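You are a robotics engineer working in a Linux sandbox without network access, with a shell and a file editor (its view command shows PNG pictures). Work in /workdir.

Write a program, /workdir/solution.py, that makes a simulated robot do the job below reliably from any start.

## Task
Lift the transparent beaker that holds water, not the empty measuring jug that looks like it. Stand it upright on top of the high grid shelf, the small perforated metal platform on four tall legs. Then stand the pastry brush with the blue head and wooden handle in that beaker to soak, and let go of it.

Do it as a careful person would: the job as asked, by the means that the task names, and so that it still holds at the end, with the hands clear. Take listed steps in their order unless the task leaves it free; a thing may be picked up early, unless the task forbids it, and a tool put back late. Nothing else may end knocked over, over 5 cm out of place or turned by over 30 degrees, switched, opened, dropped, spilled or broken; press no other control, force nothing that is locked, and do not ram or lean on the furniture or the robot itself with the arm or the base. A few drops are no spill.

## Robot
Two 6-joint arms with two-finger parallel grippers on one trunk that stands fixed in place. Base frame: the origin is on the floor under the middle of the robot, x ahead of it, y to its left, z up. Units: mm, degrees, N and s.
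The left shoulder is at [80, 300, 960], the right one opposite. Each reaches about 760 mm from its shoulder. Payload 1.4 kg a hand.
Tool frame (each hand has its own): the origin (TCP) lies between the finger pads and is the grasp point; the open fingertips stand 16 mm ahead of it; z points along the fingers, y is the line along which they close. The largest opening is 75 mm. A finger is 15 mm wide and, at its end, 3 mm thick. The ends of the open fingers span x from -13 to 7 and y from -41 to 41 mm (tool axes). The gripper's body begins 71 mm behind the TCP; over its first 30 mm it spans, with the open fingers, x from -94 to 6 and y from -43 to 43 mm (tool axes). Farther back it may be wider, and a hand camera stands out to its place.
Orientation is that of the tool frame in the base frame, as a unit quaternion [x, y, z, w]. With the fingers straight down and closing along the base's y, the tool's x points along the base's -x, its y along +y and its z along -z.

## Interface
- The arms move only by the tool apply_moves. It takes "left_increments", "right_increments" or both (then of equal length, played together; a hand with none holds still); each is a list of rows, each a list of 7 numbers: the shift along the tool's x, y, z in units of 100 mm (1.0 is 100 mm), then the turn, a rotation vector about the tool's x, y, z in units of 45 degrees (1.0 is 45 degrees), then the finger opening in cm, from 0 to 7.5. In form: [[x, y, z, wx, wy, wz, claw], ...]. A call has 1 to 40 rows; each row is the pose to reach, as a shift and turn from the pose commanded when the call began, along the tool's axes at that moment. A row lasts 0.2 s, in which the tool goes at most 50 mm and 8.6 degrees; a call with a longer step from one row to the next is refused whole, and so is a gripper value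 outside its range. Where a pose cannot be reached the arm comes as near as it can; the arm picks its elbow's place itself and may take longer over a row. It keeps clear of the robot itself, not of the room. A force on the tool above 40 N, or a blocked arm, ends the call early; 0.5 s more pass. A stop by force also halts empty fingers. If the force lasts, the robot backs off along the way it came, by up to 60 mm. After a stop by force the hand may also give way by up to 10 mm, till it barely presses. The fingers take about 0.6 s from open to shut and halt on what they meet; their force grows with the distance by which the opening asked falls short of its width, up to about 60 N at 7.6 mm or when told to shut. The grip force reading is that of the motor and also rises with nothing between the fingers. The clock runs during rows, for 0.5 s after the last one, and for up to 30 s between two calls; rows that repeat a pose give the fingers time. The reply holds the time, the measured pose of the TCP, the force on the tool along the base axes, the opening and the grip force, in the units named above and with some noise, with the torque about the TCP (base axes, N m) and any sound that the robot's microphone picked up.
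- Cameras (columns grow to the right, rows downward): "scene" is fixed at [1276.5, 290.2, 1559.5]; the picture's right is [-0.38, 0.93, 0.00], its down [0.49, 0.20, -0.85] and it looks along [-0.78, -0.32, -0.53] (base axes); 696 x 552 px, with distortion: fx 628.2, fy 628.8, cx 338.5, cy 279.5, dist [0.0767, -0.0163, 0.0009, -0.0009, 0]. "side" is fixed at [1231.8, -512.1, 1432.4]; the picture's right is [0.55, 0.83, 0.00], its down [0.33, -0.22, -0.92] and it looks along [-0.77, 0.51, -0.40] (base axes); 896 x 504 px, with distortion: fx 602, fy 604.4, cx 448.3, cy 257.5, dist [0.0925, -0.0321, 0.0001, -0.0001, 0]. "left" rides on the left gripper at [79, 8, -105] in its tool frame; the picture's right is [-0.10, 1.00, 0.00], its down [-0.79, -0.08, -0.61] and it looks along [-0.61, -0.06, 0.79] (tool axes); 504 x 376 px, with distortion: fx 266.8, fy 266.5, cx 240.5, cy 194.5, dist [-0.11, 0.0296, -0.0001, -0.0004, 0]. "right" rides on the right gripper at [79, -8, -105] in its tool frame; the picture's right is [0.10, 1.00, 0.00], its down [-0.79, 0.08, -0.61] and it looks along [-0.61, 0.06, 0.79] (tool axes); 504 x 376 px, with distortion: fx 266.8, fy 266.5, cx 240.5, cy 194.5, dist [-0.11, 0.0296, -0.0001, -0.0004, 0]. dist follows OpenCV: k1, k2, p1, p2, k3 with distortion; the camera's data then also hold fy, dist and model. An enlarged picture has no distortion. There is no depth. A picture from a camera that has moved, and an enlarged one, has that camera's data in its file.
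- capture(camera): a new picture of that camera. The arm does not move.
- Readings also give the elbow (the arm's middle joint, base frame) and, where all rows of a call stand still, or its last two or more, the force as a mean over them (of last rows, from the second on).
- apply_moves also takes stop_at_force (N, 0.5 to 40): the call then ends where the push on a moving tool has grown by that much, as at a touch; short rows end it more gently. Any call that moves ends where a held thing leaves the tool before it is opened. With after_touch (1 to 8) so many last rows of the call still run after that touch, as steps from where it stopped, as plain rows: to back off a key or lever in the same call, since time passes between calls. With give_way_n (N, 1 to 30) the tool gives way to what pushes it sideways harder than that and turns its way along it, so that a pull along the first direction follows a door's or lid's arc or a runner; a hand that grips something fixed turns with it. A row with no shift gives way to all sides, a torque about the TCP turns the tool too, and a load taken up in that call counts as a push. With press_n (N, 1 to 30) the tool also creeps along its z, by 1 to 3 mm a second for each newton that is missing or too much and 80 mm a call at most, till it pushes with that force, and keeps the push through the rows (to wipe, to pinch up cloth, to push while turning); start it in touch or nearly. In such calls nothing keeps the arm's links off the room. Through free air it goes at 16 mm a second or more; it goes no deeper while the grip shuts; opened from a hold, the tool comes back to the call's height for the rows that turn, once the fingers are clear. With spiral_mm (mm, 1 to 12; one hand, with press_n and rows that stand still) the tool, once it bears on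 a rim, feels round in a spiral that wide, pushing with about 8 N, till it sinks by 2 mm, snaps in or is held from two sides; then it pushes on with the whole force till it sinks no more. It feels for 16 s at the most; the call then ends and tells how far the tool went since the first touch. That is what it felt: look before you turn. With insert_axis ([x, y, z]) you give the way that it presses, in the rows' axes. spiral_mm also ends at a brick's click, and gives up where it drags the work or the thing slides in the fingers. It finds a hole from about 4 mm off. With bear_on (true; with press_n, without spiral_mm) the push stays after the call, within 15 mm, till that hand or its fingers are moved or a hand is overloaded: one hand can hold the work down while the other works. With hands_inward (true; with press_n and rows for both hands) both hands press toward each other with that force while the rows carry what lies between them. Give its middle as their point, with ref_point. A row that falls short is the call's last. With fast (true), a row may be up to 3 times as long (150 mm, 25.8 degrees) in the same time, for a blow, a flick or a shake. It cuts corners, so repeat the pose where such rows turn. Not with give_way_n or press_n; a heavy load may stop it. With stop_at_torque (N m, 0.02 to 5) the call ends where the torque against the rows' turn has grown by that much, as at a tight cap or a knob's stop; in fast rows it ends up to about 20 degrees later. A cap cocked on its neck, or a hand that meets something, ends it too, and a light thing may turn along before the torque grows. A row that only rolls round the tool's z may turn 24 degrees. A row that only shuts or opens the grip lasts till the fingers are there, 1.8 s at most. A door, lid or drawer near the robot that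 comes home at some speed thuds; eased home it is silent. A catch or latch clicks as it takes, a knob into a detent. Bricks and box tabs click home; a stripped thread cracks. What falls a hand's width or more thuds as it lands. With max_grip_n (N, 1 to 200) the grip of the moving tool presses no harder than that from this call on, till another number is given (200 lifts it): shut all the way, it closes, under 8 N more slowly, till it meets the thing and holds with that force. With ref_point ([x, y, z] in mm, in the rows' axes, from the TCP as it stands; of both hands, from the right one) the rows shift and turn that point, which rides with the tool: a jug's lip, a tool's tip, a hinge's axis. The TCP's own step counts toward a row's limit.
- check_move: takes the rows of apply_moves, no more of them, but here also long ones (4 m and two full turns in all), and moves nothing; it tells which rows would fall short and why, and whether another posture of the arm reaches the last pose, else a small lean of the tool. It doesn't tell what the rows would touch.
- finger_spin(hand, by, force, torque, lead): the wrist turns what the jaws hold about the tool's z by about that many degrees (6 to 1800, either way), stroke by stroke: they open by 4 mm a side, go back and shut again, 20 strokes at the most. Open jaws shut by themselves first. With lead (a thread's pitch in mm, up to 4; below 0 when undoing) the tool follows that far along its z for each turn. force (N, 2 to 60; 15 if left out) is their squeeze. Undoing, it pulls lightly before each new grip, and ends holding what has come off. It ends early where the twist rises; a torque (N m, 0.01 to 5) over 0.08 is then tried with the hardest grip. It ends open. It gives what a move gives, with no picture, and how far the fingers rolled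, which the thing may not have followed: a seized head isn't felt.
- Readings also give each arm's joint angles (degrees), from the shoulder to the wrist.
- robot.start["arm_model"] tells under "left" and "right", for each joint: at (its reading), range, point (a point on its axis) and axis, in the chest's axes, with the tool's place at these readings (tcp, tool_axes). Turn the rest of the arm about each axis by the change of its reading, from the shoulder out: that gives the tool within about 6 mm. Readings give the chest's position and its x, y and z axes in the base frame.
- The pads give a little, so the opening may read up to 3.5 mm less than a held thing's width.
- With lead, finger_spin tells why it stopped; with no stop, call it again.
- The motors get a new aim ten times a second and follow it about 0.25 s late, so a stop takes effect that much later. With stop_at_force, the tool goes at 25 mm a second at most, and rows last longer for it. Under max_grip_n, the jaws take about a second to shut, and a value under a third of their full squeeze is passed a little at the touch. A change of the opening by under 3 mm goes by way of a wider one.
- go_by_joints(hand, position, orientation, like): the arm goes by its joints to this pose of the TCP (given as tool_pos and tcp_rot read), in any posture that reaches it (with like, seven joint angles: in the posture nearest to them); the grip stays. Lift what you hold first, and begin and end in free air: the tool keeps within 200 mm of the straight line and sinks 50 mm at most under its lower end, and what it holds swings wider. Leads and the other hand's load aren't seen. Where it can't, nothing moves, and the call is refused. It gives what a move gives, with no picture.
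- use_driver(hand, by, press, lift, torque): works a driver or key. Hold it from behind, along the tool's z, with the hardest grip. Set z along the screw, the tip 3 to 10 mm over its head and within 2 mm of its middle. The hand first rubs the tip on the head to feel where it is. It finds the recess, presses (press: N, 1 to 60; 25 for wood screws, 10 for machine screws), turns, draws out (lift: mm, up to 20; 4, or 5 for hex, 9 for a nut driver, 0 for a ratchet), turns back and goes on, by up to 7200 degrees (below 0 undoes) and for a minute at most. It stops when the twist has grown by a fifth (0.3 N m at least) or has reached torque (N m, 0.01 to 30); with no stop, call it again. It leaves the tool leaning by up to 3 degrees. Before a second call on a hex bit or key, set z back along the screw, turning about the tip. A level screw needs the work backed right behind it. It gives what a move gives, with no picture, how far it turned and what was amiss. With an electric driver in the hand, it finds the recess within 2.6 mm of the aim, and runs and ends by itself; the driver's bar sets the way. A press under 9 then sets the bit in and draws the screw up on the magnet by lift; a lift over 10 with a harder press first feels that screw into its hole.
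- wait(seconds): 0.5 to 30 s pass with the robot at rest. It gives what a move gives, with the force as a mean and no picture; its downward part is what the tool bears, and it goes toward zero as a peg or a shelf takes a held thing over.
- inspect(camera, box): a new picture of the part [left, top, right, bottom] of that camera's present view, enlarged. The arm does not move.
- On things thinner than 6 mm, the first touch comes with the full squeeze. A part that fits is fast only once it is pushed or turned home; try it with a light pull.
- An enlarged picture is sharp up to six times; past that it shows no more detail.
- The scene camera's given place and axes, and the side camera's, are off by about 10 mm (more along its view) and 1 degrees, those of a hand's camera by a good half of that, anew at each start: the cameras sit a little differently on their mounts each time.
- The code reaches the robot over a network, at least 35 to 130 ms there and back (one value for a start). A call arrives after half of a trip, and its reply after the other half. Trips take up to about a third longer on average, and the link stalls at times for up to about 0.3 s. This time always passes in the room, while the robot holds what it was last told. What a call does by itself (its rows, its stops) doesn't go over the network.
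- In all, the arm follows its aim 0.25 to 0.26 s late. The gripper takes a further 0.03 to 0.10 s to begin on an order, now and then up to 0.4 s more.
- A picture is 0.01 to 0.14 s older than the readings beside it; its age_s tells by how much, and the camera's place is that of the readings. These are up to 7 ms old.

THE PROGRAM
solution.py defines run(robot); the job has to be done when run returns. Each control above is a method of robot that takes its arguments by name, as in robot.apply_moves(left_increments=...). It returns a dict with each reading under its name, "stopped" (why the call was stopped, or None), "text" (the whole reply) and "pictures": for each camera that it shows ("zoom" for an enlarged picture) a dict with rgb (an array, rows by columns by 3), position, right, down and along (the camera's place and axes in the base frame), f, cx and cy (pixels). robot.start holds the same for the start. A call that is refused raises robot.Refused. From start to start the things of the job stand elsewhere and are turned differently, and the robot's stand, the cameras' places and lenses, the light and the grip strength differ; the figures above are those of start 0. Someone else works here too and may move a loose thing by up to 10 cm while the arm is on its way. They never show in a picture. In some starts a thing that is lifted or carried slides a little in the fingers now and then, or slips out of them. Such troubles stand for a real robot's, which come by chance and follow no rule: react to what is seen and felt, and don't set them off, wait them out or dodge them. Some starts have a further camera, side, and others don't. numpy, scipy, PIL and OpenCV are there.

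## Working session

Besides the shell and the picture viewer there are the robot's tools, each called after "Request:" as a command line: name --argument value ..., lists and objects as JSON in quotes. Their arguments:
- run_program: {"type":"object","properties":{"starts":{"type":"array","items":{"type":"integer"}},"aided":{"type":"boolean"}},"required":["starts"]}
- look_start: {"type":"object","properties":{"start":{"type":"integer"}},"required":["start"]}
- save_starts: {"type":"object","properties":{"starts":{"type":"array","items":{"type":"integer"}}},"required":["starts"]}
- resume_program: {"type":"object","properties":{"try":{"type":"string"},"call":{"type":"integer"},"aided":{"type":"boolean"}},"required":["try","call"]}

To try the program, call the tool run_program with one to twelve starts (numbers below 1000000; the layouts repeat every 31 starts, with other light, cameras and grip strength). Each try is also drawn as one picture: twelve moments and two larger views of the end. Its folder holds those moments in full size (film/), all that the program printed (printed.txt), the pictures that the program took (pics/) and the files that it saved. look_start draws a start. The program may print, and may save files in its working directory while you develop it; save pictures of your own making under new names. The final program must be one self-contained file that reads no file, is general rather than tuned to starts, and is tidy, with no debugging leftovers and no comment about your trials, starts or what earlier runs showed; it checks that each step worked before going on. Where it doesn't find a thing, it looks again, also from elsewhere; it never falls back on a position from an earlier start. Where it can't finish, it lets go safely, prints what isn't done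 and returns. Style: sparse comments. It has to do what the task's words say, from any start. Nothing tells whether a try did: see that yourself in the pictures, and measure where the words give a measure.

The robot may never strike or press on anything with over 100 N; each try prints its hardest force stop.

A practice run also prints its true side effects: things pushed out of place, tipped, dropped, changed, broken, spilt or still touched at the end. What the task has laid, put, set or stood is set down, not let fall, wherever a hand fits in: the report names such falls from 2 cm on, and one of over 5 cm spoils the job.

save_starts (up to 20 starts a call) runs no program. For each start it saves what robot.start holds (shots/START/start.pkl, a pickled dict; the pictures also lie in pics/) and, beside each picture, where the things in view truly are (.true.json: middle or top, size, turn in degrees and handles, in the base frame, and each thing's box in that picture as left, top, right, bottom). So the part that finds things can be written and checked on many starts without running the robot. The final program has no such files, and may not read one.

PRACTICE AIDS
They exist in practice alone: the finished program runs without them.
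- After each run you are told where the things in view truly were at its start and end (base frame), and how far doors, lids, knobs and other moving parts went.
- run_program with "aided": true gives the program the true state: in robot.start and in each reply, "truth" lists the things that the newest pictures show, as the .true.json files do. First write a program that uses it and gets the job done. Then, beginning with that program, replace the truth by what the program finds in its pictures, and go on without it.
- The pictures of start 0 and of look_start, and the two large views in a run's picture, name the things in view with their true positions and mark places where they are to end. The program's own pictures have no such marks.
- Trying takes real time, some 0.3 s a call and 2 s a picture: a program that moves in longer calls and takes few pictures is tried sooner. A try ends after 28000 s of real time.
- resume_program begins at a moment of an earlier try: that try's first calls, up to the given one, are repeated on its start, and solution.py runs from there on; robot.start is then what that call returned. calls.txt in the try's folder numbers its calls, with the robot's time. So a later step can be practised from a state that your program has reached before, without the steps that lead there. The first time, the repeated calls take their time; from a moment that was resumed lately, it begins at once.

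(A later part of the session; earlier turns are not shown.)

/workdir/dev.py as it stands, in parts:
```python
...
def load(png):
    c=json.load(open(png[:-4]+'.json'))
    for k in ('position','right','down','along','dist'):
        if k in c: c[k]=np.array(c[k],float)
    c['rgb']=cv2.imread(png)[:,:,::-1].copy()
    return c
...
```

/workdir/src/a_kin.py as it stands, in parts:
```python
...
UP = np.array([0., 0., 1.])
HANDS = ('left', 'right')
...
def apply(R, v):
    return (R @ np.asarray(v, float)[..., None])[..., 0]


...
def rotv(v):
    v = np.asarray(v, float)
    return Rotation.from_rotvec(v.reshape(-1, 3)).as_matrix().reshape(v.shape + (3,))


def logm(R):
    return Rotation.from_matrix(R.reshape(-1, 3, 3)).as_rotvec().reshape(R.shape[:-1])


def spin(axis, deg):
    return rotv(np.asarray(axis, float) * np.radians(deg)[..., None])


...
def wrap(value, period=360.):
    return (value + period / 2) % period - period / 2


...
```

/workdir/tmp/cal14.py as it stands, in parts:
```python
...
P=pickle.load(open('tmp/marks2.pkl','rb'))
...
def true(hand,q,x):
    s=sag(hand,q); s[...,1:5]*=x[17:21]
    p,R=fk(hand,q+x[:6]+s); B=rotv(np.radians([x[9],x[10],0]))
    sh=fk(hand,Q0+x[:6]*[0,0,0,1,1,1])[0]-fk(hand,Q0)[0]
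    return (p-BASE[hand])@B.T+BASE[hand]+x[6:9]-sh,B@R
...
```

```bash
cd /workdir && cat src/b_vis.py; cat tmp/cal14.py
```

```text
# ---------------------------------------------------------------- pictures

PITCH, SHELF_HOLES, SHELF_HALF = 12.7, 12, 76.
SHELF_RISE, PLATE_THICK = 168., 13.


class View:
    """A picture with its camera: R holds right, down and along as columns."""

    def __init__(self, pic):
        self.rgb = np.ascontiguousarray(pic['rgb'])
        self.p = np.array(pic['position'], float)
        u, _, vt = np.linalg.svd(np.column_stack([pic['right'], pic['down'], pic['along']]))
        self.R = u @ vt
        self.f = np.array([pic['f'], pic.get('fy', pic['f'])], float)
        self.c = np.array([pic['cx'], pic['cy']], float)
        self.dist = np.array(pic.get('dist', np.zeros(5)), float)
        self.size = np.array(self.rgb.shape[1::-1])
        self.gray = cv2.cvtColor(self.rgb, cv2.COLOR_RGB2GRAY).astype(np.float32)

    def pixel(self, d):
        z = np.maximum(d[..., 2], 1e-3)
        x, y = np.clip(d[..., 0] / z, -3, 3), np.clip(d[..., 1] / z, -3, 3)
        k1, k2, p1, p2, _ = self.dist
        r = np.minimum(x * x + y * y, 2.)
        g = 1 + k1 * r + k2 * r * r
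        return np.stack([x * g + 2 * p1 * x * y + p2 * (r + 2 * x * x),
                         y * g + p1 * (r + 2 * y * y) + 2 * p2 * x * y], -1) * self.f + self.c

    def project(self, P):
        return self.pixel((np.asarray(P, float) - self.p) @ self.R)

    def normal(self, uv):
        n = (np.asarray(uv, float).reshape(-1, 1, 2) - self.c) / self.f
        return cv2.undistortPointsIter(n, np.eye(3), self.dist, None, None, (3, 20, 1e-6)).reshape(-1, 2)

    def rays(self, uv):
        n = self.normal(uv)
        return unit(np.c_[n, np.ones(len(n))] @ self.R.T)

    def on_level(self, uv, z):
        d = self.rays(uv)
        return self.p + d * ((z - self.p[2]) / np.minimum(d[:, 2:], -1e-3))

    def holds(self, uv, margin=0):
        return ((uv >= margin) & (uv <= self.size - 1 - margin)).all(-1)


def sample(img, uv):
    flat = np.ascontiguousarray(uv.reshape(-1, 2), np.float32)
    flat = np.resize(flat, (-(-len(flat) // 4096), 4096, 2))
    out = cv2.remap(img, flat, None, cv2.INTER_LINEAR, borderMode=cv2.BORDER_REPLICATE)
    return out.reshape((-1,) + img.shape[2:])[:uv.size // 2].reshape(uv.shape[:-1] + img.shape[2:])


def peak(profile, offsets):
    """Place and height of each row's maximum, between the samples."""
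    k = np.clip(profile.argmax(1), 1, len(offsets) - 2)
    a, b, c = (profile[np.arange(len(k)), k + i] for i in (-1, 0, 1))
    shift = np.clip((a - c) / np.minimum(2 * (a - 2 * b + c), -1e-9), -1, 1)
    return offsets[k] + shift * (offsets[1] - offsets[0]), b


def find_holes(view, size, dark):
    img = cv2.GaussianBlur(cv2.resize(view.rgb, None, fx=2, fy=2, interpolation=cv2.INTER_CUBIC), (0, 0), 1)
    if dark:
        img = cv2.cvtColor(img, cv2.COLOR_RGB2GRAY)
        kernel = cv2.getStructuringElement(cv2.MORPH_ELLIPSE, (size, size))
        ground = cv2.morphologyEx(img, cv2.MORPH_CLOSE, kernel).astype(np.float32)
        d = (ground - img) / (ground + 10) / 2
    else:
        ground = cv2.medianBlur(img, size).astype(np.float32)
        d = length(img - ground) / (length(ground) + 20)
    top = cv2.dilate(d, np.ones((size // 2 | 1, size // 2 | 1)))
    _, _, st, mid = cv2.connectedComponentsWithStats(((d > .06) & (d > .5 * top)).astype(np.uint8))
    ok = (st[:, 4] >= size * size / 60) & (st[:, 4] < size * size) & (st[:, 4] > .3 * st[:, 2] * st[:, 3])
    return (mid[ok] + .5) / 2 - .5


class Grid:
    """A level patch of perforation: its axes and one point of it in the camera's frame."""

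    def __init__(self, view, cells, seen, flat):
        A = np.linalg.lstsq(np.c_[cells, np.ones(len(cells))], flat, rcond=None)[0]
        quarter = np.round(np.arctan2(A[0, 1] - A[1, 0], A[0, 0] + A[1, 1]) / (np.pi / 2))
        cells = np.round(cells @ spin(UP, 90 * quarter)[:2, :2].T).astype(int)
        cells -= cells.min(0)
        n = SHELF_HOLES
        count = np.zeros(cells.max(0) + 2 * n + 1)
        count[tuple((cells + n).T)] = 1
        count = ndimage.uniform_filter(count, n, mode='constant') * n * n
        second, best = np.sort(count.ravel())[-2:]
        self.whole = best > 100 and best - second > 3.5 and best > .88 * len(cells)
        if self.whole:
            cells = cells - (np.array(np.unravel_index(count.argmax(), count.shape)) - n - .5)
            keep = np.abs(cells).max(1) < n / 2
            cells, seen, flat = cells[keep], seen[keep], flat[keep]
        else:
            cells = cells - np.round(cells.mean(0))
        self.points = X = np.c_[cells * PITCH, np.zeros(len(cells))]
        height = PITCH / np.sqrt(abs(np.linalg.det(A[:2])))

        def misfit(v):
            d = (X + v[3:]) @ (rotv(v[:3]) @ view.R)
            return ((d[:, :2] / d[:, 2:] - seen) * view.f).ravel()

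        fit = least_squares(misfit, np.r_[0, 0, 0, (flat * height - X[:, :2]).mean(0), -height],
                            loss='cauchy', f_scale=.3, x_scale=[.01] * 3 + [3] * 3)
        self.axes = (rotv(fit.x[:3]) @ view.R).T
        self.spot = self.axes @ fit.x[3:]
        self.rms = np.sqrt(np.mean(fit.fun ** 2))
        self.doubt = np.degrees(np.sqrt(np.diag(np.linalg.pinv(fit.jac.T @ fit.jac))[:3])) * self.rms


def find_grids(view, size=17, dark=True, least=45):
    uv = find_holes(view, size, dark)
    if len(uv) >= least:
        uv = uv[view.rays(uv)[:, 2] < -.12]
    if len(uv) < least:
        return []
    d, seen = view.rays(uv), view.normal(uv)
    flat = d[:, :2] / -d[:, 2:]
    tree, used, grids = cKDTree(flat), np.zeros(len(uv), bool), []
    seed = np.array([(i, j) for i in (-1, 0, 1) for j in (-1, 0, 1)], float)
    near = tree.query(flat, 7)[1]
    for i in np.argsort(d[:, 2]):
        if used[i]:
            continue
        steps = flat[near[i, 1:]] - flat[i]
        a, across = steps[0], steps[0, ::-1] * [-1, 1]
        b = steps[np.argmin(length(steps - across))]
        miss, members = tree.query(flat[i] + seed @ np.array([a, b]))
        if length(b - across) > .6 * length(a) or miss.max() > .22 * length(a) or used[members].any():
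            continue
        cells = seed
        for _ in range(14):
            H = cv2.findHomography(seen[members], cells)[0]
            if H is None:
                break
            exact = cv2.perspectiveTransform(seen[None], H)[0]
            whole = np.round(exact)
            fits = (length(exact - whole) < .14) & ~used
            fits[fits] = cKDTree(cells).query(whole[fits], p=np.inf)[0] <= 2
            grew = fits.sum() > len(members)
            if fits.sum() >= 9:
                cells, members = whole[fits], np.flatnonzero(fits)
            if not grew:
                break
        inner = cKDTree(cells).query_ball_point(cells, 1.5, return_length=True) >= 4
        cells, members = cells[inner], members[inner]
        if len(members) >= least:
            used[members] = True
            grids.append(Grid(view, cells, seen[members], flat[members]))
    return grids


# Outline of the fully open left gripper in its tool frame; the right one is its mirror image.
FINGER_OUT = np.array([[6, 41.3, 10], [6, 42.7, 2], [6, 44.2, -6], [6, 46.2, -14], [6, 49.5, -22],
                       [6, 52.9, -30], [6, 56.3, -38]])
FINGER_IN = np.array([[-10, 38.3, 13], [-16, 38.7, 8], [-22, 38.9, 2], [-28, 39.4, -4], [-34, 39.9, -10],
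                      [-42, 40.5, -19]])


def fit_mount(view, hand):
    """How far a hand's camera, placed in the tool frame, sits off, from where it sees the open fingers."""
    def both(one, slide):
        return np.r_[one, one * [1, -1, 1], slide] * [1, 1 if hand == 'left' else -1, 1]

    P = both(np.r_[FINGER_OUT, FINGER_IN, [[6, 39.5, 15.6]]], [[6, y, -63.8] for y in (24, 18, 12)])
    out = both(np.r_[[[0, 1, 0]] * 7, [[0, -1, 0]] * 6, [[.79, 0, .61]]], [[0, 0, 1]] * 3)
    along = unit(both(np.r_[np.gradient(FINGER_OUT, axis=0), np.gradient(FINGER_IN, axis=0), [[0, 1, 0]]],
                      [[0, 1, 0]] * 3))
    warm = np.sqrt(np.maximum(view.rgb.astype(np.float32) @ np.float32([.6, .6, -.7]), 1))
    uv = view.project(P)
    n = unit(view.project(P + .1 * along) - uv)[:, ::-1] * [1, -1]
    n *= np.sign(dot(n, view.project(P + .1 * out) - uv))[:, None]
    shifts = np.mgrid[-13:13.1:1, -13:13.1:1, -27:27.1:2].reshape(3, -1).T @ view.R.T
    uv, soft = view.project(P - shifts[:, None]), cv2.GaussianBlur(warm, (0, 0), 1.2)
    x = shifts[np.tanh((sample(soft, uv + 2 * n) - sample(soft, uv - 2 * n)) / 1.5).sum(1).argmax()]
    soft = cv2.GaussianBlur(warm, (0, 0), .8)
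    for reach in (5, 4, 3):
        t, uv = np.arange(-reach, reach + .1, .5), view.project(P - x)
        line = uv[:, None] + n[:, None] * t[:, None]
        d, height = peak(sample(soft, line + .7 * n[:, None]) - sample(soft, line - .7 * n[:, None]), t)
        fit = least_squares(lambda x: (dot(view.project(P - x) - uv, n) - d) * (height > .15), x,
                            loss='cauchy', f_scale=reach / 4)
        x = fit.x
    return x, np.mean((np.abs(fit.fun) < 1.5) & (height > .15))

import sys,time; sys.path.insert(0,'.')
from dev import *
exec(open('src/a_kin.py').read()+open('src/b_vis.py').read())
np.set_printoptions(suppress=True,linewidth=220,precision=2)
P=pickle.load(open('tmp/marks2.pkl','rb'))
Q0=np.array([0,26.6,93.2,60,0,0.])
def true(hand,q,x):
    s=sag(hand,q); s[...,1:5]*=x[17:21]
    p,R=fk(hand,q+x[:6]+s); B=rotv(np.radians([x[9],x[10],0]))
    sh=fk(hand,Q0+x[:6]*[0,0,0,1,1,1])[0]-fk(hand,Q0)[0]
    return (p-BASE[hand])@B.T+BASE[hand]+x[6:9]-sh,B@R
def errs(hand,M,x,sh,mp,mR):
    q=np.array([m['q'] for m in M]); p,R=true(hand,q,x)
    p=p+R@(mp+x[11:14]); R=R@rotv(np.radians(x[14:17]))@mR
    e=np.degrees(logm(R@np.array([m['g']['axes'] for m in M])))
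    o=p+apply(R,[m['g']['spot'] for m in M])-sh; o[:,2]+=168*np.array([m['kind']>0 for m in M])
    ex=np.array([m['g']['whole'] and m['kind']<2 for m in M]); half=np.array([0 if m['g']['whole'] else 6.35 for m in M])
    o[~ex,:2]=wrap(o[~ex,:2]+half[~ex,None],12.7)
    return np.c_[e,o],ex
MEAN=np.r_[np.zeros(17),1,1,1,1]; SIG=np.r_[1,1,1,3.5,3,3,6,6,6,1,1,1,1,1,.7,.7,.7,1,1,1,1]
def fit(hand,M,sh,mp,mR,mx,mean=MEAN,sig=SIG):
    x=mean.copy()
    S=np.array([np.r_[np.hypot(.12,3*m['g']['doubt']),1.,1.,1.] for m in M])
    for stage in (0,1):
        def res(x):
            r,ex=errs(hand,M,x,sh,mp+mx,mR); r[~ex,3:5]*=stage; r=(r/S).ravel()
            return np.r_[np.sign(r)*np.sqrt(9*np.log1p(r*r/9)),(x-mean)/sig]
        x=least_squares(res,x,x_scale=sig).x
    return x
if __name__=='__main__':
 X=[]
 for (s,hand),(sh,mp,mR,mx,M) in P.items():
    M=[m for m in M if m['g']['rms']<.35]
    x=fit(hand,[m for m in M if m['q'][2]>36],sh,mp,mR,mx); r,ex=errs(hand,M,x,sh,mp+mx,mR); X.append(x)
    far=np.array([m['q'][2]<=36 for m in M])
    print(s,hand,x.round(1),'\n     rms',np.sqrt((r[~far]**2).mean(0)),'bad',(np.abs(r[~far,3:]).max(1)>6).sum(),'far',np.sqrt((r[far]**2).mean(0)))
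    for m,e in zip(M,r):
        if np.abs(e[3:]).max()>4.5: print('        ',m['k'],m['kind'],m['g']['whole'],len(m['g']['points']),m['q'].round(0),ik(hand,*true(hand,m['q'],x)),e)
 print(np.mean(X,0),'\n',np.std(X,0)); np.save('tmp/X.npy',X)
```

```bash
cd /workdir && cat src/mv0.py; sed -n '/^def run/,$p' solution.py; cat summ.py dev.py mont.py; python3 summ.py
```

```text
import pickle
class Arm:
    def __init__(s, robot, hand):
        s.robot, s.hand, s.claw = robot, hand, 7.5
        s.take(robot.start); s.cp, s.cR = s.p.copy(), s.R.copy()
    def take(s, r):
        s.r = r; s.p = np.array(r[s.hand+'_tool_pos']); s.R = Rot.from_quat(r[s.hand+'_tcp_rot']).as_matrix()
        s.open = r[s.hand+'_opening']; s.force = np.array(r[s.hand+'_force'])
    def play(s, P, Rs, claws=None, **kw):
        for i in range(0, len(P), 40):
            rows = [[*(s.cR.T@(p-s.cp)/100), *(logm(s.cR.T@R)/(np.pi/4)), s.claw if claws is None else claws[i+k]] for k, (p, R) in enumerate(zip(P[i:i+40], Rs[i:i+40]))]
            r = s.robot.apply_moves(**{s.hand+'_increments': [[float(v) for v in row] for row in rows]}, **kw)
            s.take(r); s.cp, s.cR = np.array(P[i:i+40][-1]), np.array(Rs[i:i+40][-1])
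            if r['stopped']:
                print('STOP', r['stopped']); s.cp, s.cR = s.p.copy(), s.R.copy(); return False
        return True
    def joints(s, q, step=35, turn=7):
        q0 = ik(s.hand, s.cp, s.cR)[0]
        P, R = fk(s.hand, np.linspace(q0, q, 30))
        n = int(max(np.linalg.norm(np.diff(P, axis=0), axis=1).max()*29/step, np.degrees(np.linalg.norm(logm(R[:-1].transpose(0,2,1)@R[1:]), axis=1).max())*29/turn))+1
        return s.play(*fk(s.hand, np.linspace(q0, q, n+1)[1:]))
    def line(s, p, R=None, step=25, turn=5, **kw):
        R = s.cR if R is None else R; w = logm(s.cR.T@R); p = np.array(p, float)
        n = int(max(np.linalg.norm(p-s.cp)/step, np.degrees(np.linalg.norm(w))/turn))+1
        t = np.linspace(0, 1, n+1)[1:, None]
        return s.play(s.cp+t*(p-s.cp), s.cR@rotv(t*w), **kw)
    def grip(s, mm, **kw):
        s.claw = mm/10; return s.play([s.cp]*2, [s.cR]*2, **kw)
def truth_of(r): return {t['name']: t for t in r['truth']}
def run(robot):
    T=truth_of(robot.start); sh=np.array(T['high grid shelf']['top']); log=[]
    b=T['transparent beaker']; ax=np.array(b['centre'])+13*heading(b['yaw'])
    rng=np.random.default_rng(int(sh[0]+sh[1]+ax[0]))
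    def gap(hand,q):
        C,r=body(hand,q,0)
        d=np.minimum(from_box(C,sh-[76,76,200],sh+[76,76,0]),from_post(C,ax,98,983))
        d=np.minimum(d,from_box(C,[sh[0]-90,-900,0],[2000,900,875])); d=np.minimum(d,from_box(C,[sh[0]+70,-900,0],[2000,900,940]))
        d=np.minimum(d,(C[...,1]+200 if hand=='left' else 200-C[...,1])+20); d=np.minimum(d,from_box(C,[-200,-500,0],[170,500,900]))
        return (d-r).min(-1)
    G=np.mgrid[-60:61:30,-60:61:30,0:1].reshape(3,-1).T
    for hand in HANDS:
        a=Arm(robot,hand); a.line(a.cp+[-40,0,60])
        def go(q):
            Q=np.linspace(ik(hand,a.cp,a.cR)[0],q,200); P,R=fk(hand,Q); bend=Q[:,2]-BEND
            dt=np.max([np.abs(np.diff(Q,axis=0)).max(1)/30,length(np.diff(P,axis=0))/160,np.degrees(length(logm(inverse(R[:-1])@R[1:])))/36,np.abs(np.diff(np.hypot(bend,26)-bend))/4],0)
            t=np.r_[0,np.cumsum(dt)]; n=int(t[-1]/.2)+1
            u=np.interp(np.linspace(0,t[-1],n+1)[1:],t,np.linspace(0,1,200))
            a.play(*fk(hand,Q[0]+np.r_[u,1,1,1,1][:,None]*(q-Q[0])))
        home=np.array([0,-5,80,70,0,0.]); go(home); a.grip(0)
        v=View(robot.start['pictures'][hand]); R0=Rotation.from_quat(robot.start[hand+'_tcp_rot']).as_matrix()
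        mp,mR=R0.T@(v.p-robot.start[hand+'_tool_pos']),R0.T@v.R
        q=rng.uniform([-60,-15,25,-70,-75,-106],[60,95,120,82,75,106],(400000,6)); p,R=fk(hand,q)
        k=(p[:,2]>900)&(p[:,0]>330)&(np.abs(p[:,1])<450); q,p,R=q[k],p[k],R[k]
        cam,cR=p+R@mp,R@mR; seen=np.zeros((len(q),3))
        for j,tgt in enumerate((sh,sh-[0,0,168],sh+[110,200,-168])):
            d=tgt+G-cam[:,None]; uv=v.pixel(d@cR)
            ok=v.holds(uv,15)&(uv[...,1]<165+1.1*np.abs(uv[...,0]-245))&(unit(d)[...,2]<-.42)&(length(d)<390)&(length(d)>150)
            if j==1: ok&=np.abs((cam[:,None]+d*((1041-cam[:,None,2:])/d[...,2:]))[...,:2]-sh[:2]).max(-1)>80
            seen[:,j]=ok.mean(1)
        k=seen.max(1)>.9; q,seen=q[k],seen[k]; k=gap(hand,q)>40; q,seen=q[k],seen[k]
        print(hand,len(q),q.min(0),q.max(0))
        done=[]; sc=np.array([25,25,25,25,30,70])
        feat=np.c_[q/sc,q[:,1:4].sum(1)/20,60/q[:,2]*1.5]
        for n in range(30):
            cur=ik(hand,a.cp,a.cR)[0]
            score=(np.min([length(feat-f) for f in done],0) if done else 0)+.8*(seen[:,:2].max(1)>.99)-.002*length(q-cur)+rng.random(len(q))*.3
            for i in np.argsort(-score)[:300]:
                if gap(hand,np.linspace(cur,q[i],25)).min()>35: break
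            else: break
            done.append(feat[i]); go(q[i]); a.take(robot.wait(seconds=1.5))
            log.append(dict(hand=hand,qc=q[i],pic=robot.capture(camera=hand)['pictures'][hand],p=a.p,R=a.R,j=a.r[hand+'_joint angles'],force=a.force))
        cur=ik(hand,a.cp,a.cR)[0]
        if gap(hand,np.linspace(cur,home,25)).min()<30: go(cur+[0,-15,0,0,0,0])
        go(home)
    pickle.dump(dict(log=log,T=T,start=robot.start),open('calib.pkl','wb'))
import json,glob,pickle,os,numpy as np
def truth(s):
    seen={}
    for f in glob.glob(f'shots/{s}/pics/*.true.json'):
        for t in json.load(open(f))['things']: seen[t['name']]=t
    return seen
if __name__=='__main__':
  for s in sorted(map(int,os.listdir('shots'))):
    st=pickle.load(open(f'shots/{s}/start.pkl','rb'))
    T=truth(s)
    b=T['transparent beaker'];sh=T['high grid shelf'];br=T['pastry brush']
    y=np.radians(b['yaw']); ax=np.array(b['centre'][:2])+13*np.array([np.cos(y),np.sin(y)])
    h=np.array(b['handles'][0][:2])
    R=np.array([60,-300]);L=np.array([60,300])
    n=np.linalg.norm
    print(s,'side' in st['pictures'],'shelf',sh['top'],'cup',ax.round(),'yaw',b['yaw'],'dR %.0f dL %.0f hR %.0f hL %.0f'%(n(ax-R),n(ax-L),n(h-R),n(h-L)),'brush',br['centre'],br['yaw'],'bR %.0f bL %.0f'%(n(br['handles'][0][:2]-R),n(br['handles'][0][:2]-L)),[k for k in T if k not in('transparent beaker','high grid shelf','pastry brush','beaker','measuring cup') and 'wax' not in k])
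import sys,json,glob,pickle,os,cv2,numpy as np
sys.path.insert(0,'/workdir/src')
from mont import mont
def load(png):
    c=json.load(open(png[:-4]+'.json'))
    for k in ('position','right','down','along','dist'):
        if k in c: c[k]=np.array(c[k],float)
    c['rgb']=cv2.imread(png)[:,:,::-1].copy()
    return c
def proj(c,P):
    d=np.atleast_2d(np.asarray(P,float))-c['position']
    z=d@c['along']; x=d@c['right']/z; y=d@c['down']/z
    if 'dist' in c:
        k1,k2,p1,p2,k3=c['dist']; r=x*x+y*y; g=1+k1*r+k2*r*r
        x,y=x*g+2*p1*x*y+p2*(r+2*x*x),y*g+p1*(r+2*y*y)+2*p2*x*y
    return np.c_[c['cx']+c['f']*x,c['cy']+c.get('fy',c['f'])*y]
def line(im,c,P,col,s=1):
    P=np.array(P,float)
    if ((P-c['position'])@c['along']).min()<10: return
    cv2.polylines(im,[np.round(((proj(c,P)+.5)*s-.5)*8).astype(np.int32)],False,col,1,cv2.LINE_AA,3)
def circ(x,y,z,r,n=48):
    a=np.linspace(0,2*np.pi,n); return np.c_[x+r*np.cos(a),y+r*np.sin(a),np.full(n,z)]
def draw_truth(c,T,s=1):
    im=cv2.resize(c['rgb'][:,:,::-1],None,fx=s,fy=s,interpolation=cv2.INTER_CUBIC)
    b=T['transparent beaker'];y=np.radians(b['yaw']);e=np.array([np.cos(y),np.sin(y),0]);a=np.array(b['centre'])+13*e
    line(im,c,circ(a[0],a[1],983,56),(0,255,0),s);line(im,c,circ(a[0],a[1],873,43),(0,255,0),s)
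    h=a-86.5*e; line(im,c,[[h[0],h[1],900],[h[0],h[1],980]],(0,255,0),s)
    t=np.array(T['high grid shelf']['top'])
    for dz in (0,-168): line(im,c,[t+[76*i,76*j,dz] for i,j in((1,1),(1,-1),(-1,-1),(-1,1),(1,1))],(0,255,0),s)
    b=T['pastry brush'];y=np.radians(b['yaw']);e=np.array([np.cos(y),np.sin(y),0]);n=np.array([-e[1],e[0],0])
    line(im,c,[np.array(b['centre'])+103*i*e+18*j*n for i,j in((1,1),(1,-1),(-1,-1),(-1,1),(1,1))],(0,255,0),s)
    return im
import sys,cv2,numpy as np
def mont(files,out,cols=3,w=660,labels=None):
    ims=[]
    for i,f in enumerate(files):
        im=cv2.imread(f) if isinstance(f,str) else f
        im=cv2.resize(im,(w,int(im.shape[0]*w/im.shape[1])),interpolation=cv2.INTER_AREA if im.shape[1]>w else cv2.INTER_CUBIC)
        lab=labels[i] if labels else (f[-40:] if isinstance(f,str) else str(i))
        cv2.putText(im,lab,(4,16),0,0.5,(0,0,0),3);cv2.putText(im,lab,(4,16),0,0.5,(0,255,255),1)
        ims.append(im)
    h=max(i.shape[0] for i in ims)
    ims=[np.pad(i,((0,h-i.shape[0]),(0,0),(0,0))) for i in ims]
    while len(ims)%cols: ims.append(np.zeros_like(ims[0]))
    cv2.imwrite(out,np.vstack([np.hstack(ims[i:i+cols]) for i in range(0,len(ims),cols)]))
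if __name__=='__main__':
    mont(sys.argv[4:],sys.argv[1],int(sys.argv[2]),int(sys.argv[3]))
0 True shelf [631.0, -252.0, 1041.0] cup [783. -72.] yaw -4.0 dR 758 dL 813 hR 679 hL 734 brush [568.0, -30.0, 866.0] -98.0 bR 598 bL 590 []
1 True shelf [581.0, -252.0, 1041.0] cup [681. -84.] yaw 173.0 dR 657 dL 730 hR 736 hL 809 brush [518.0, 99.0, 866.0] -79.0 bR 628 bL 480 []
2 True shelf [631.0, -252.0, 1041.0] cup [775. -58.] yaw 91.0 dR 755 dL 799 hR 734 hL 843 brush [620.0, 103.0, 866.0] -104.0 bR 720 bL 591 []
3 True shelf [581.0, -152.0, 1041.0] cup [673.  10.] yaw -100.0 dR 687 dL 678 hR 743 hL 662 brush [553.0, 108.0, 866.0] -81.0 bR 660 bL 511 []
4 True shelf [631.0, -202.0, 1041.0] cup [750.  -5.] yaw 0.0 dR 750 dL 754 hR 671 hL 676 brush [576.0, 167.0, 866.0] 103.0 bR 678 bL 552 []
5 True shelf [581.0, -252.0, 1041.0] cup [705. -70.] yaw 47.0 dR 684 dL 744 hR 609 hL 729 brush [547.0, 101.0, 866.0] 83.0 bR 603 bL 537 []
6 True shelf [631.0, -202.0, 1041.0] cup [764. -20.] yaw -26.0 dR 757 dL 773 hR 702 hL 687 brush [590.0, 22.0, 866.0] -76.0 bR 633 bL 574 []
7 True shelf [581.0, -152.0, 1041.0] cup [701.  12.] yaw -36.0 dR 713 dL 702 hR 677 hL 618 brush [554.0, 94.0, 866.0] -96.0 bR 659 bL 526 []
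8 True shelf [631.0, -202.0, 1041.0] cup [720. -23.] yaw 173.0 dR 716 dL 735 hR 792 hL 817 brush [592.0, 96.0, 866.0] -86.0 bR 686 bL 555 []
9 True shelf [581.0, -152.0, 1041.0] cup [734.  12.] yaw -143.0 dR 742 dL 733 hR 827 hL 778 brush [601.0, 216.0, 866.0] 139.0 bR 752 bL 580 []
10 True shelf [581.0, -252.0, 1041.0] cup [704. -81.] yaw -20.0 dR 680 dL 749 hR 615 hL 664 brush [523.0, -32.0, 866.0] 103.0 bR 525 bL 600 []
11 True shelf [581.0, -202.0, 1041.0] cup [703. -38.] yaw -25.0 dR 694 dL 726 hR 639 hL 641 brush [591.0, 183.0, 866.0] -171.0 bR 750 bL 580 []
12 True shelf [581.0, -152.0, 1041.0] cup [700.  45.] yaw 0.0 dR 727 dL 689 hR 652 hL 609 brush [617.0, 230.0, 866.0] 75.0 bR 736 bL 557 []
13 True shelf [581.0, -202.0, 1041.0] cup [700.  -5.] yaw 0.0 dR 705 dL 709 hR 627 hL 632 brush [579.0, 176.0, 866.0] -79.0 bR 725 bL 519 []
14 True shelf [631.0, -252.0, 1041.0] cup [750. -55.] yaw 0.0 dR 732 dL 776 hR 651 hL 700 brush [588.0, -45.0, 866.0] 87.0 bR 569 bL 651 []
15 True shelf [581.0, -202.0, 1041.0] cup [712. -18.] yaw -24.0 dR 710 dL 725 hR 655 hL 639 brush [527.0, 50.0, 866.0] 98.0 bR 566 bL 553 []
16 True shelf [581.0, -252.0, 1041.0] cup [707. -92.] yaw -87.0 dR 679 dL 756 hR 707 hL 712 brush [520.0, 28.0, 866.0] -90.0 bR 588 bL 516 []
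17 True shelf [581.0, -202.0, 1041.0] cup [700.  -5.] yaw 0.0 dR 705 dL 709 hR 627 hL 632 brush [523.0, 141.0, 866.0] 94.0 bR 615 bL 506 []
18 True shelf [631.0, -202.0, 1041.0] cup [764. -15.] yaw 106.0 dR 760 dL 771 hR 756 hL 829 brush [598.0, 31.0, 866.0] 96.0 bR 616 bL 623 []
19 True shelf [581.0, -252.0, 1041.0] cup [709. -91.] yaw 1.0 dR 682 dL 758 hR 600 hL 686 brush [565.0, 90.0, 866.0] -14.0 bR 615 bL 509 []
20 True shelf [581.0, -252.0, 1041.0] cup [688. -64.] yaw -169.0 dR 671 dL 726 hR 756 hL 793 brush [585.0, 101.0, 866.0] 33.0 bR 622 bL 539 []
21 True shelf [581.0, -252.0, 1041.0] cup [ 669. -102.] yaw -86.0 dR 640 dL 730 hR 667 hL 681 brush [516.0, 57.0, 866.0] 88.0 bR 555 bL 535 []
22 True shelf [631.0, -202.0, 1041.0] cup [750.  -5.] yaw 0.0 dR 750 dL 754 hR 671 hL 676 brush [580.0, 77.0, 866.0] 78.0 bR 614 bL 575 []
23 True shelf [631.0, -252.0, 1041.0] cup [752. -94.] yaw -104.0 dR 722 dL 796 hR 770 hL 777 brush [628.0, 95.0, 866.0] -174.0 bR 726 bL 638 []
24 True shelf [581.0, -202.0, 1041.0] cup [734. -37.] yaw 1.0 dR 724 dL 753 hR 644 hL 678 brush [595.0, 32.0, 866.0] 91.0 bR 611 bL 618 []
25 True shelf [581.0, -202.0, 1041.0] cup [687. -14.] yaw -179.0 dR 689 dL 701 hR 769 hL 779 brush [519.0, 39.0, 866.0] -85.0 bR 591 bL 507 []
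26 True shelf [581.0, -202.0, 1041.0] cup [713. -34.] yaw -147.0 dR 705 dL 734 hR 791 hL 781 brush [535.0, 12.0, 866.0] -72.0 bR 580 bL 527 []
27 True shelf [581.0, -252.0, 1041.0] cup [718. -69.] yaw 25.0 dR 697 dL 754 hR 612 hL 707 brush [526.0, -14.0, 866.0] 73.0 bR 518 bL 574 []
28 True shelf [631.0, -152.0, 1041.0] cup [794.  46.] yaw 15.0 dR 811 dL 776 hR 726 hL 706 brush [567.0, 183.0, 866.0] -103.0 bR 733 bL 522 []
29 True shelf [581.0, -202.0, 1041.0] cup [680. -27.] yaw 159.0 dR 677 dL 701 hR 742 hL 787 brush [582.0, 187.0, 866.0] 76.0 bR 682 bL 534 []
30 True shelf [581.0, -202.0, 1041.0] cup [707.  11.] yaw 177.0 dR 718 dL 709 hR 794 hL 790 brush [520.0, 46.0, 866.0] 98.0 bR 558 bL 549 []
```

```bash
cd /workdir && python3 mont.py tmp/a.png 2 800 start0/pics/000_scene.png start0/pics/000_side.png start0/pics/000_left.png start0/pics/000_right.png; cat shots/0/pics/*scene*.true.json | head -c 3000; cat tmp/mkviews.py
```

```text
{"time_s": 0.0, "things": [{"name": "transparent beaker", "centre": [770.0, -71.0, 928.0], "size": [169.0, 113.0, 110.0], "yaw": -4.0, "tilt": 0, "foot_top_z": [873.0, 983.0], "handles": [[697.0, -65.0, 941.0]], "box": [160, 377, 255, 509]}, {"name": "high grid shelf", "top": [631.0, -252.0, 1041.0], "size": [152.0, 152.0], "yaw": 0.0}, {"name": "pastry brush", "centre": [568.0, -30.0, 866.0], "size": [206.0, 36.0, 11.0], "yaw": -98.0, "tilt": 0, "foot_top_z": [860.0, 871.0], "handles": [[573.0, 8.0, 865.0]], "box": [249, 365, 366, 422]}, {"name": "measuring cup", "centre": [757.0, 296.0, 877.0], "size": [151.0, 83.0, 35.0], "yaw": 0.0, "tilt": 0, "foot_top_z": [860.0, 895.0], "box": [463, 500, 534, 563]}, {"name": "wax paper box lid", "centre": [772.0, 520.0, 919.0], "handles": [[779.0, 499.0, 906.0]], "moves": "turns", "axis": [-0.95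, -0.32, 0.0], "pivot": [760.0, 556.0, 913.0], "now": 18.6, "shut_open": [0.0, 130.0], "box": [636, 490, 702, 567]}, {"name": "wax paper box", "centre": [769.0, 532.0, 886.0], "size": [322.0, 52.0, 52.0], "yaw": 18.0, "tilt": 0, "foot_top_z": [860.0, 912.0], "box": [631, 514, 657, 566]}, {"name": "wax paper roll", "centre": [768.0, 534.0, 883.0], "size": [302.0, 38.0, 38.0], "yaw": 18.0, "tilt": 7, "foot_top_z": [862.0, 904.0]}]}import sys; sys.path.insert(0,'.'); sys.path.insert(0,'tmp')
from cal14 import *
X=np.load('tmp/X.npy'); out={}
for x,((s,hand),(sh,mp,mR,mx,M)) in zip(X,P.items()):
    D=pickle.load(open(f'runs/009_start{s}/calib.pkl','rb'))
    for k,L in enumerate([L for L in D['log'] if L['hand']==hand]):
        v=View(L['pic']); R=v.R@mR.T; q=ik(hand,v.p-R@mp,R)[0]
        if q[2]<33: continue
        p,R=true(hand,q,x); pic=dict(L['pic']); pic['position']=p+R@(mp+mx+x[11:14]); R=R@rotv(np.radians(x[14:17]))@mR
        pic['right'],pic['down'],pic['along']=R.T; pic['hand']=hand; pic['k']=k; pic['q']=q
        out.setdefault(s,dict(T=D['T'],pics=[]))['pics'].append(pic)
pickle.dump(out,open('tmp/views.pkl','wb'))
```

View /workdir/tmp/a.png

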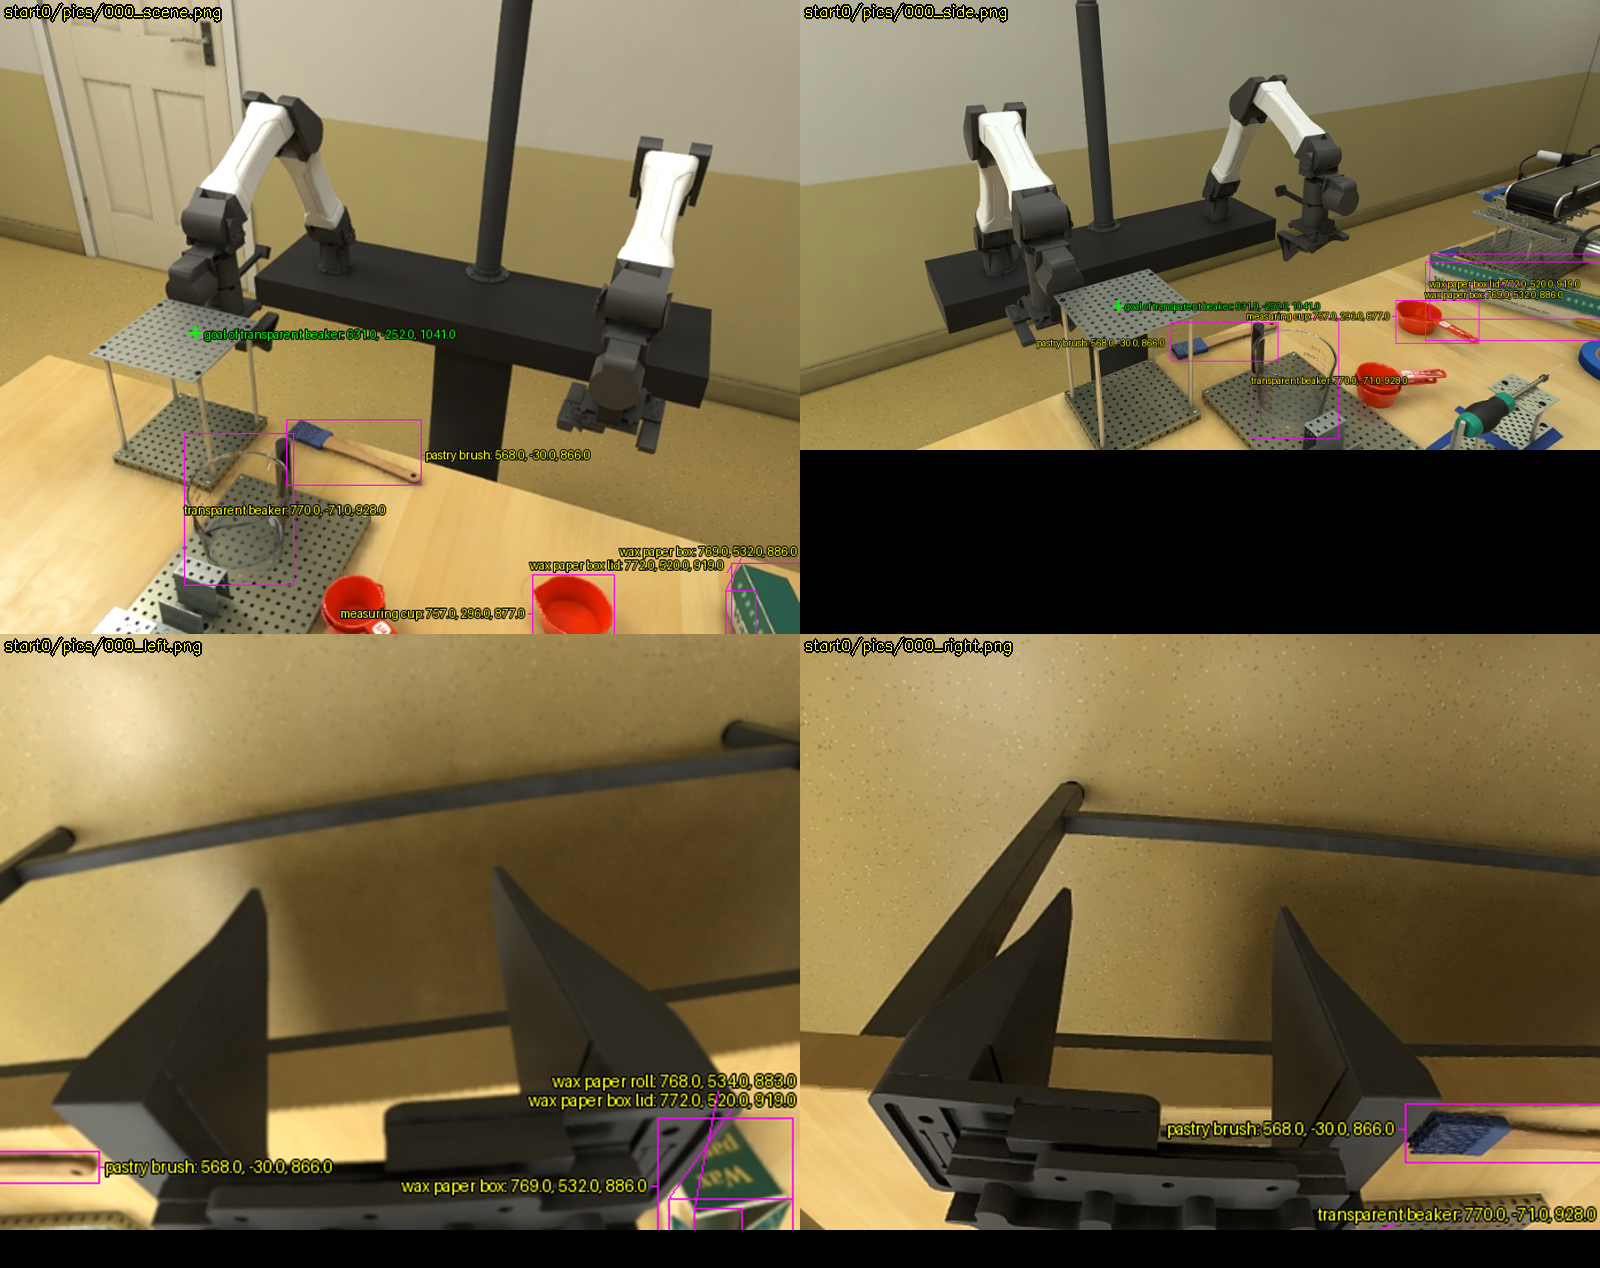

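```bash
cd /workdir && cat > tmp/cv1.py <<'E'
import sys; sys.path.insert(0,'.'); sys.path.insert(0,'tmp')
from cal14 import *
X=np.load('tmp/X.npy')
for k,x in zip(P,X): print(k,x.round(1))
for h in (0,1): print(X[h::2].mean(0).round(2),'\n',X[h::2].std(0).round(2))
for (s,hand),(sh,mp,mR,mx,M) in P.items():
    M=[m for m in M if m['g']['rms']<.35]
    print(s,hand,mp.round(1),mx.round(1),len(M),[sum(m['kind']==k and m['g']['whole']==w for m in M) for k in (0,1,2) for w in (True,False)])
print(M[0].keys(),M[0]['g'].keys())
E
python3 tmp/cv1.py; cat tmp/cal13.py
```

```text
(12, 'left') [-0.4 -1.   0.3 -4.1  1.  -0.5  0.4  3.1 -3.1 -0.3 -0.3 -0.5  0.   0.9 -0.  -0.2 -0.1  0.8  1.3  0.4  0.6]
(12, 'right') [-0.4 -0.1  0.3 -5.   0.9  4.4  1.   3.7 -1.1 -0.4 -1.  -0.   0.2  1.8 -0.3 -0.4  0.1  1.   0.8  0.7  1.4]
(5, 'left') [ 0.  -1.2  0.4 -1.3 -0.1 -1.1  2.8 -0.7 -2.9  0.3 -0.1 -0.7 -0.6  0.7 -0.9 -0.2  0.6  0.4  1.   0.3  0.6]
(5, 'right') [ 0.3  0.2  0.  -3.9 -0.6  0.5  1.8 -1.1 -1.8  0.1 -1.4  0.1  0.3  1.6  0.5 -0.5 -0.3  1.2  1.   1.1  1.5]
(2, 'left') [ 0.1 -0.5 -0.3  5.9  1.   3.1 -4.5 -1.4 -5.  -0.3 -0.9  1.7 -0.4  1.2 -0.6 -0.5  0.7  0.8  1.   0.7  1.8]
(2, 'right') [ 0.5  0.2  0.6 -1.2 -1.7  1.3  2.8 -3.3 -1.3  0.  -1.5 -0.4  0.2  1.7  0.2 -0.6 -0.1  0.9  0.9  0.7  1. ]
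(17, 'left') [-0.  -0.   0.8 -1.6  0.3 -4.5  4.3 -2.2 -3.   0.  -1.5  0.4 -0.3  0.  -0.2 -0.3  0.1  0.6  1.2  0.5  2. ]
(17, 'right') [ 1.1  0.1  0.3 -2.4 -3.7 -2.3  2.6 -8.7 -0.6  0.3 -1.1 -0.3 -0.   0.9 -0.2 -0.2 -0.2  1.1  0.8  1.1  1.4]
(9, 'left') [-0.  -0.5  0.5 -2.9 -0.6  0.3  1.2 -1.2 -1.6  0.2 -0.9  1.   0.   0.7  0.3 -0.5  0.1  1.   0.6  0.7  0.9]
(9, 'right') [ 0.2 -0.3 -0.1  2.1 -0.5 -0.3 -1.  -0.5 -0.9  0.  -0.6 -1.3  0.5  1.1  0.6  0.1 -0.5  0.9  0.7  0.9  1.8]
(28, 'left') [ 0.5 -0.4  0.5 -2.4 -2.1 -2.9  2.7 -4.7 -2.7  0.2 -0.8 -0.5 -0.3 -0.3 -0.1 -0.1  0.   0.7  0.8  0.7  2.3]
(28, 'right') [ 0.3 -0.2  0.5  2.3 -1.1 -2.7  1.5 -2.7  0.4 -0.2 -0.8 -0.3 -0.1  1.2 -0.3 -0.4 -0.1  0.9  0.5  0.7  0.9]
[ 0.02 -0.61  0.35 -1.08 -0.08 -0.93  1.16 -1.21 -3.04  0.02 -0.75  0.24 -0.26  0.54 -0.26 -0.32  0.23  0.74  0.98  0.56  1.38] 
 [0.26 0.38 0.34 3.26 1.06 2.4  2.82 2.3  1.   0.25 0.45 0.9  0.23 0.52 0.4  0.16 0.29 0.18 0.24 0.16 0.68]
[ 0.32 -0.02  0.25 -1.36 -1.12  0.15  1.46 -2.09 -0.88 -0.02 -1.05 -0.39  0.18  1.35  0.07 -0.3  -0.17  0.98  0.79  0.86  1.33] 
 [0.43 0.21 0.24 2.76 1.38 2.39 1.25 3.73 0.68 0.21 0.32 0.45 0.2  0.33 0.39 0.23 0.18 0.12 0.15 0.19 0.32]
12 left [  79.3    7.7 -104.1] [-4.7 -3.6  6.7] 48 [np.int64(16), np.int64(0), np.int64(9), np.int64(9), np.int64(0), np.int64(14)]
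12 right [  79.1   -7.7 -104. ] [-5.5 -5.6  6.6] 52 [np.int64(17), np.int64(2), np.int64(7), np.int64(13), np.int64(0), np.int64(13)]
5 left [  78.4    7.7 -104.4] [ 6.  -4.1 -6.6] 47 [np.int64(8), np.int64(0), np.int64(4), np.int64(14), np.int64(0), np.int64(21)]
5 right [  79.2   -7.5 -104.8] [-1.6 -3.2 -4.1] 44 [np.int64(16), np.int64(1), np.int64(8), np.int64(13), np.int64(0), np.int64(6)]
2 left [  80.     7.6 -104.8] [-1.8 -1.6 -6.3] 35 [np.int64(4), np.int64(0), np.int64(2), np.int64(12), np.int64(0), np.int64(17)]
2 right [  79.    -7.7 -104.4] [ 2.2 -0.8  1.5] 48 [np.int64(15), np.int64(0), np.int64(10), np.int64(11), np.int64(0), np.int64(12)]
17 left [  80.1    7.7 -104.5] [-14.6   3.9   4.6] 45 [np.int64(11), np.int64(2), np.int64(4), np.int64(13), np.int64(0), np.int64(15)]
17 right [  79.1   -7.8 -104.3] [-1.1 -1.1 -8.7] 48 [np.int64(19), np.int64(0), np.int64(9), np.int64(12), np.int64(0), np.int64(8)]
9 left [  80.     7.4 -105.2] [-9.8  4.7 12. ] 47 [np.int64(17), np.int64(1), np.int64(6), np.int64(12), np.int64(0), np.int64(11)]
9 right [  78.8   -7.7 -104.1] [ 7.  -3.  -3.7] 53 [np.int64(14), np.int64(0), np.int64(8), np.int64(14), np.int64(0), np.int64(17)]
28 left [  78.8    7.7 -105.1] [-8.2  1.  11.1] 47 [np.int64(11), np.int64(0), np.int64(10), np.int64(11), np.int64(0), np.int64(15)]
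28 right [  77.6   -7.6 -102.9] [ 12.2  -1.8 -12.1] 52 [np.int64(18), np.int64(0), np.int64(9), np.int64(17), np.int64(0), np.int64(8)]
dict_keys(['k', 'q', 'p', 'R', 'g', 'kind']) dict_keys(['whole', 'points', 'axes', 'spot', 'rms', 'doubt'])
import sys; sys.path.insert(0,'.'); sys.path.insert(0,'tmp')
from cal12 import *
b=['joint','mount','basepos','baserot','sag']
tryit(b,True)
for n in DS[12,'left'][0]:
    if n not in b: tryit(b+[n])
tryit(b+['links'],True)
```

```bash
cd /workdir && cat > tmp/cv2.py <<'E'
import sys; sys.path.insert(0,'.'); sys.path.insert(0,'tmp')
from cal14 import *
USUAL = np.r_[.15,-.3,.3,0,0,0, 1.3,-1.6,-2, 0,-.9, 0,0,1, -.1,-.3,0, .85,.9,.7,1.35]
SPREAD = np.r_[.45,.5,.4,3.3,2,2.8, 2.5,3.2,1.6, .3,.5, .8,.5,.7, .45,.3,.4, .25,.25,.25,.5]
def resid(hand,M,x,shelf,mp,mR,phase):
    q=np.array([m['q'] for m in M]); p,R=true(hand,q,x)
    p=p+R@(mp+x[11:14]); R=R@rotv(np.radians(x[14:17]))@mR; S=spin(UP,shelf[3])
    e=np.degrees(logm(S.T@R@np.array([m['g']['axes'] for m in M])))
    o=(p+apply(R,[m['g']['spot'] for m in M])-shelf[:3])@S; o[:,2]+=168*np.array([m['kind']>0 for m in M])
    ex=np.array([m['g']['whole'] and m['kind']<2 for m in M]); half=np.array([0 if m['g']['whole'] else 6.35 for m in M])
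    o[~ex,:2]=wrap(o[~ex,:2]+half[~ex,None],12.7)*phase
    return np.c_[e,o]
def fit2(s,Ms,phase):
    sh=P[s,'left'][0]; x=np.r_[USUAL,USUAL,sh+5,0]; sig=np.r_[SPREAD,SPREAD,100,100,100,30]; x0=x.copy()
    for stage in range(1+phase):
        def res(x):
            out=[]
            for i,h in enumerate(HANDS):
                _,mp,mR,mx,_=P[s,h]; M=Ms[h]
                S=np.array([np.r_[np.hypot(.12,3*m['g']['doubt']),1.,1.,1.] for m in M])
                r=(resid(h,M,x[21*i:21*i+21],x[42:],mp+mx,mR,stage)/S).ravel(); out.append(np.sign(r)*np.sqrt(9*np.log1p(r*r/9)))
            return np.r_[np.concatenate(out),(x-x0)/sig]
        x=least_squares(res,x,x_scale=sig,max_nfev=25).x
    return x
rng=np.random.default_rng(0)
for n in (2,3,5):
  for phase in (0,1):
    rng=np.random.default_rng(0); E=[]; t=time.time(); SH=[]
    for s in (12,5,2,17,9,28):
      for rep in range(3):
        Ms={};Ts={}
        for h in HANDS:
            M=[m for m in P[s,h][4] if m['g']['rms']<.35 and m['q'][2]>40]
            ks=sorted({m['k'] for m in M}); wk=sorted({m['k'] for m in M if m['g']['whole'] and m['kind']<2})
            pick=[rng.choice(wk)]; pick+=list(rng.permutation([k for k in ks if k not in pick])[:n-1])
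            Ms[h]=[m for m in M if m['k'] in pick]; Ts[h]=[m for m in M if m['k'] not in pick]
        x=fit2(s,Ms,phase); SH.append(x[42:]-np.r_[P[s,'left'][0],0])
        for i,h in enumerate(HANDS):
            _,mp,mR,mx,_=P[s,h]; E.append(resid(h,Ts[h],x[21*i:21*i+21],x[42:],mp+mx,mR,1))
    E=np.abs(np.concatenate(E)); print(n,phase,'med',np.median(E,0),'95',np.percentile(E,95,0),'shelf',np.mean(SH,0),np.std(SH,0),round((time.time()-t)/18,2))
E
python3 tmp/cv2.py
```

```text
Traceback (most recent call last):
  File "/workdir/tmp/cv2.py", line 2, in <module>
    from cal14 import *
  File "/workdir/tmp/cal14.py", line 2, in <module>
    from dev import *
  File "/workdir/dev.py", line 1, in <module>
    import sys,json,glob,pickle,os,cv2,numpy as np
  File "/workdir/tmp/cv2.py", line 3, in <module>
    USUAL = np.r_[.15,-.3,.3,0,0,0, 1.3,-1.6,-2, 0,-.9, 0,0,1, -.1,-.3,0, .85,.9,.7,1.35]
            ^^
NameError: name 'np' is not defined
```

```bash
cd /workdir && mv tmp/cv2.py tmp/xval.py && rm -rf tmp/__pycache__ && python3 tmp/xval.py
```

```text
2 0 med [0.22 0.21 0.2  1.05 1.63 1.15] 95 [0.81 0.8  0.65 4.06 4.88 3.75] shelf [-0.51 -1.17 -0.32 -0.08] [1.12 1.38 1.06 0.32] 0.62
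2 1 med [0.2  0.2  0.19 1.12 1.57 1.07] 95 [0.85 0.74 0.62 3.93 4.69 3.66] shelf [-0.45 -1.04 -0.39 -0.02] [1.18 1.16 1.26 0.32] 0.97
3 0 med [0.16 0.15 0.14 0.85 1.23 0.81] 95 [0.54 0.46 0.4  2.69 3.54 2.75] shelf [-0.68 -0.82 -0.65 -0.06] [1.21 1.25 1.16 0.22] 0.74
3 1 med [0.16 0.15 0.14 0.87 1.19 0.79] 95 [0.54 0.46 0.41 2.66 3.57 2.79] shelf [-0.65 -0.75 -0.65 -0.05] [1.19 1.26 1.13 0.21] 1.1
5 0 med [0.13 0.14 0.12 0.76 1.12 0.64] 95 [0.48 0.42 0.35 2.38 3.29 2.16] shelf [-0.79 -0.83 -0.67 -0.04] [1.19 1.42 0.9  0.18] 0.72
5 1 med [0.14 0.14 0.12 0.79 1.08 0.62] 95 [0.48 0.43 0.35 2.37 3.24 2.14] shelf [-0.7  -0.78 -0.66 -0.03] [1.24 1.41 1.02 0.18] 1.15
```

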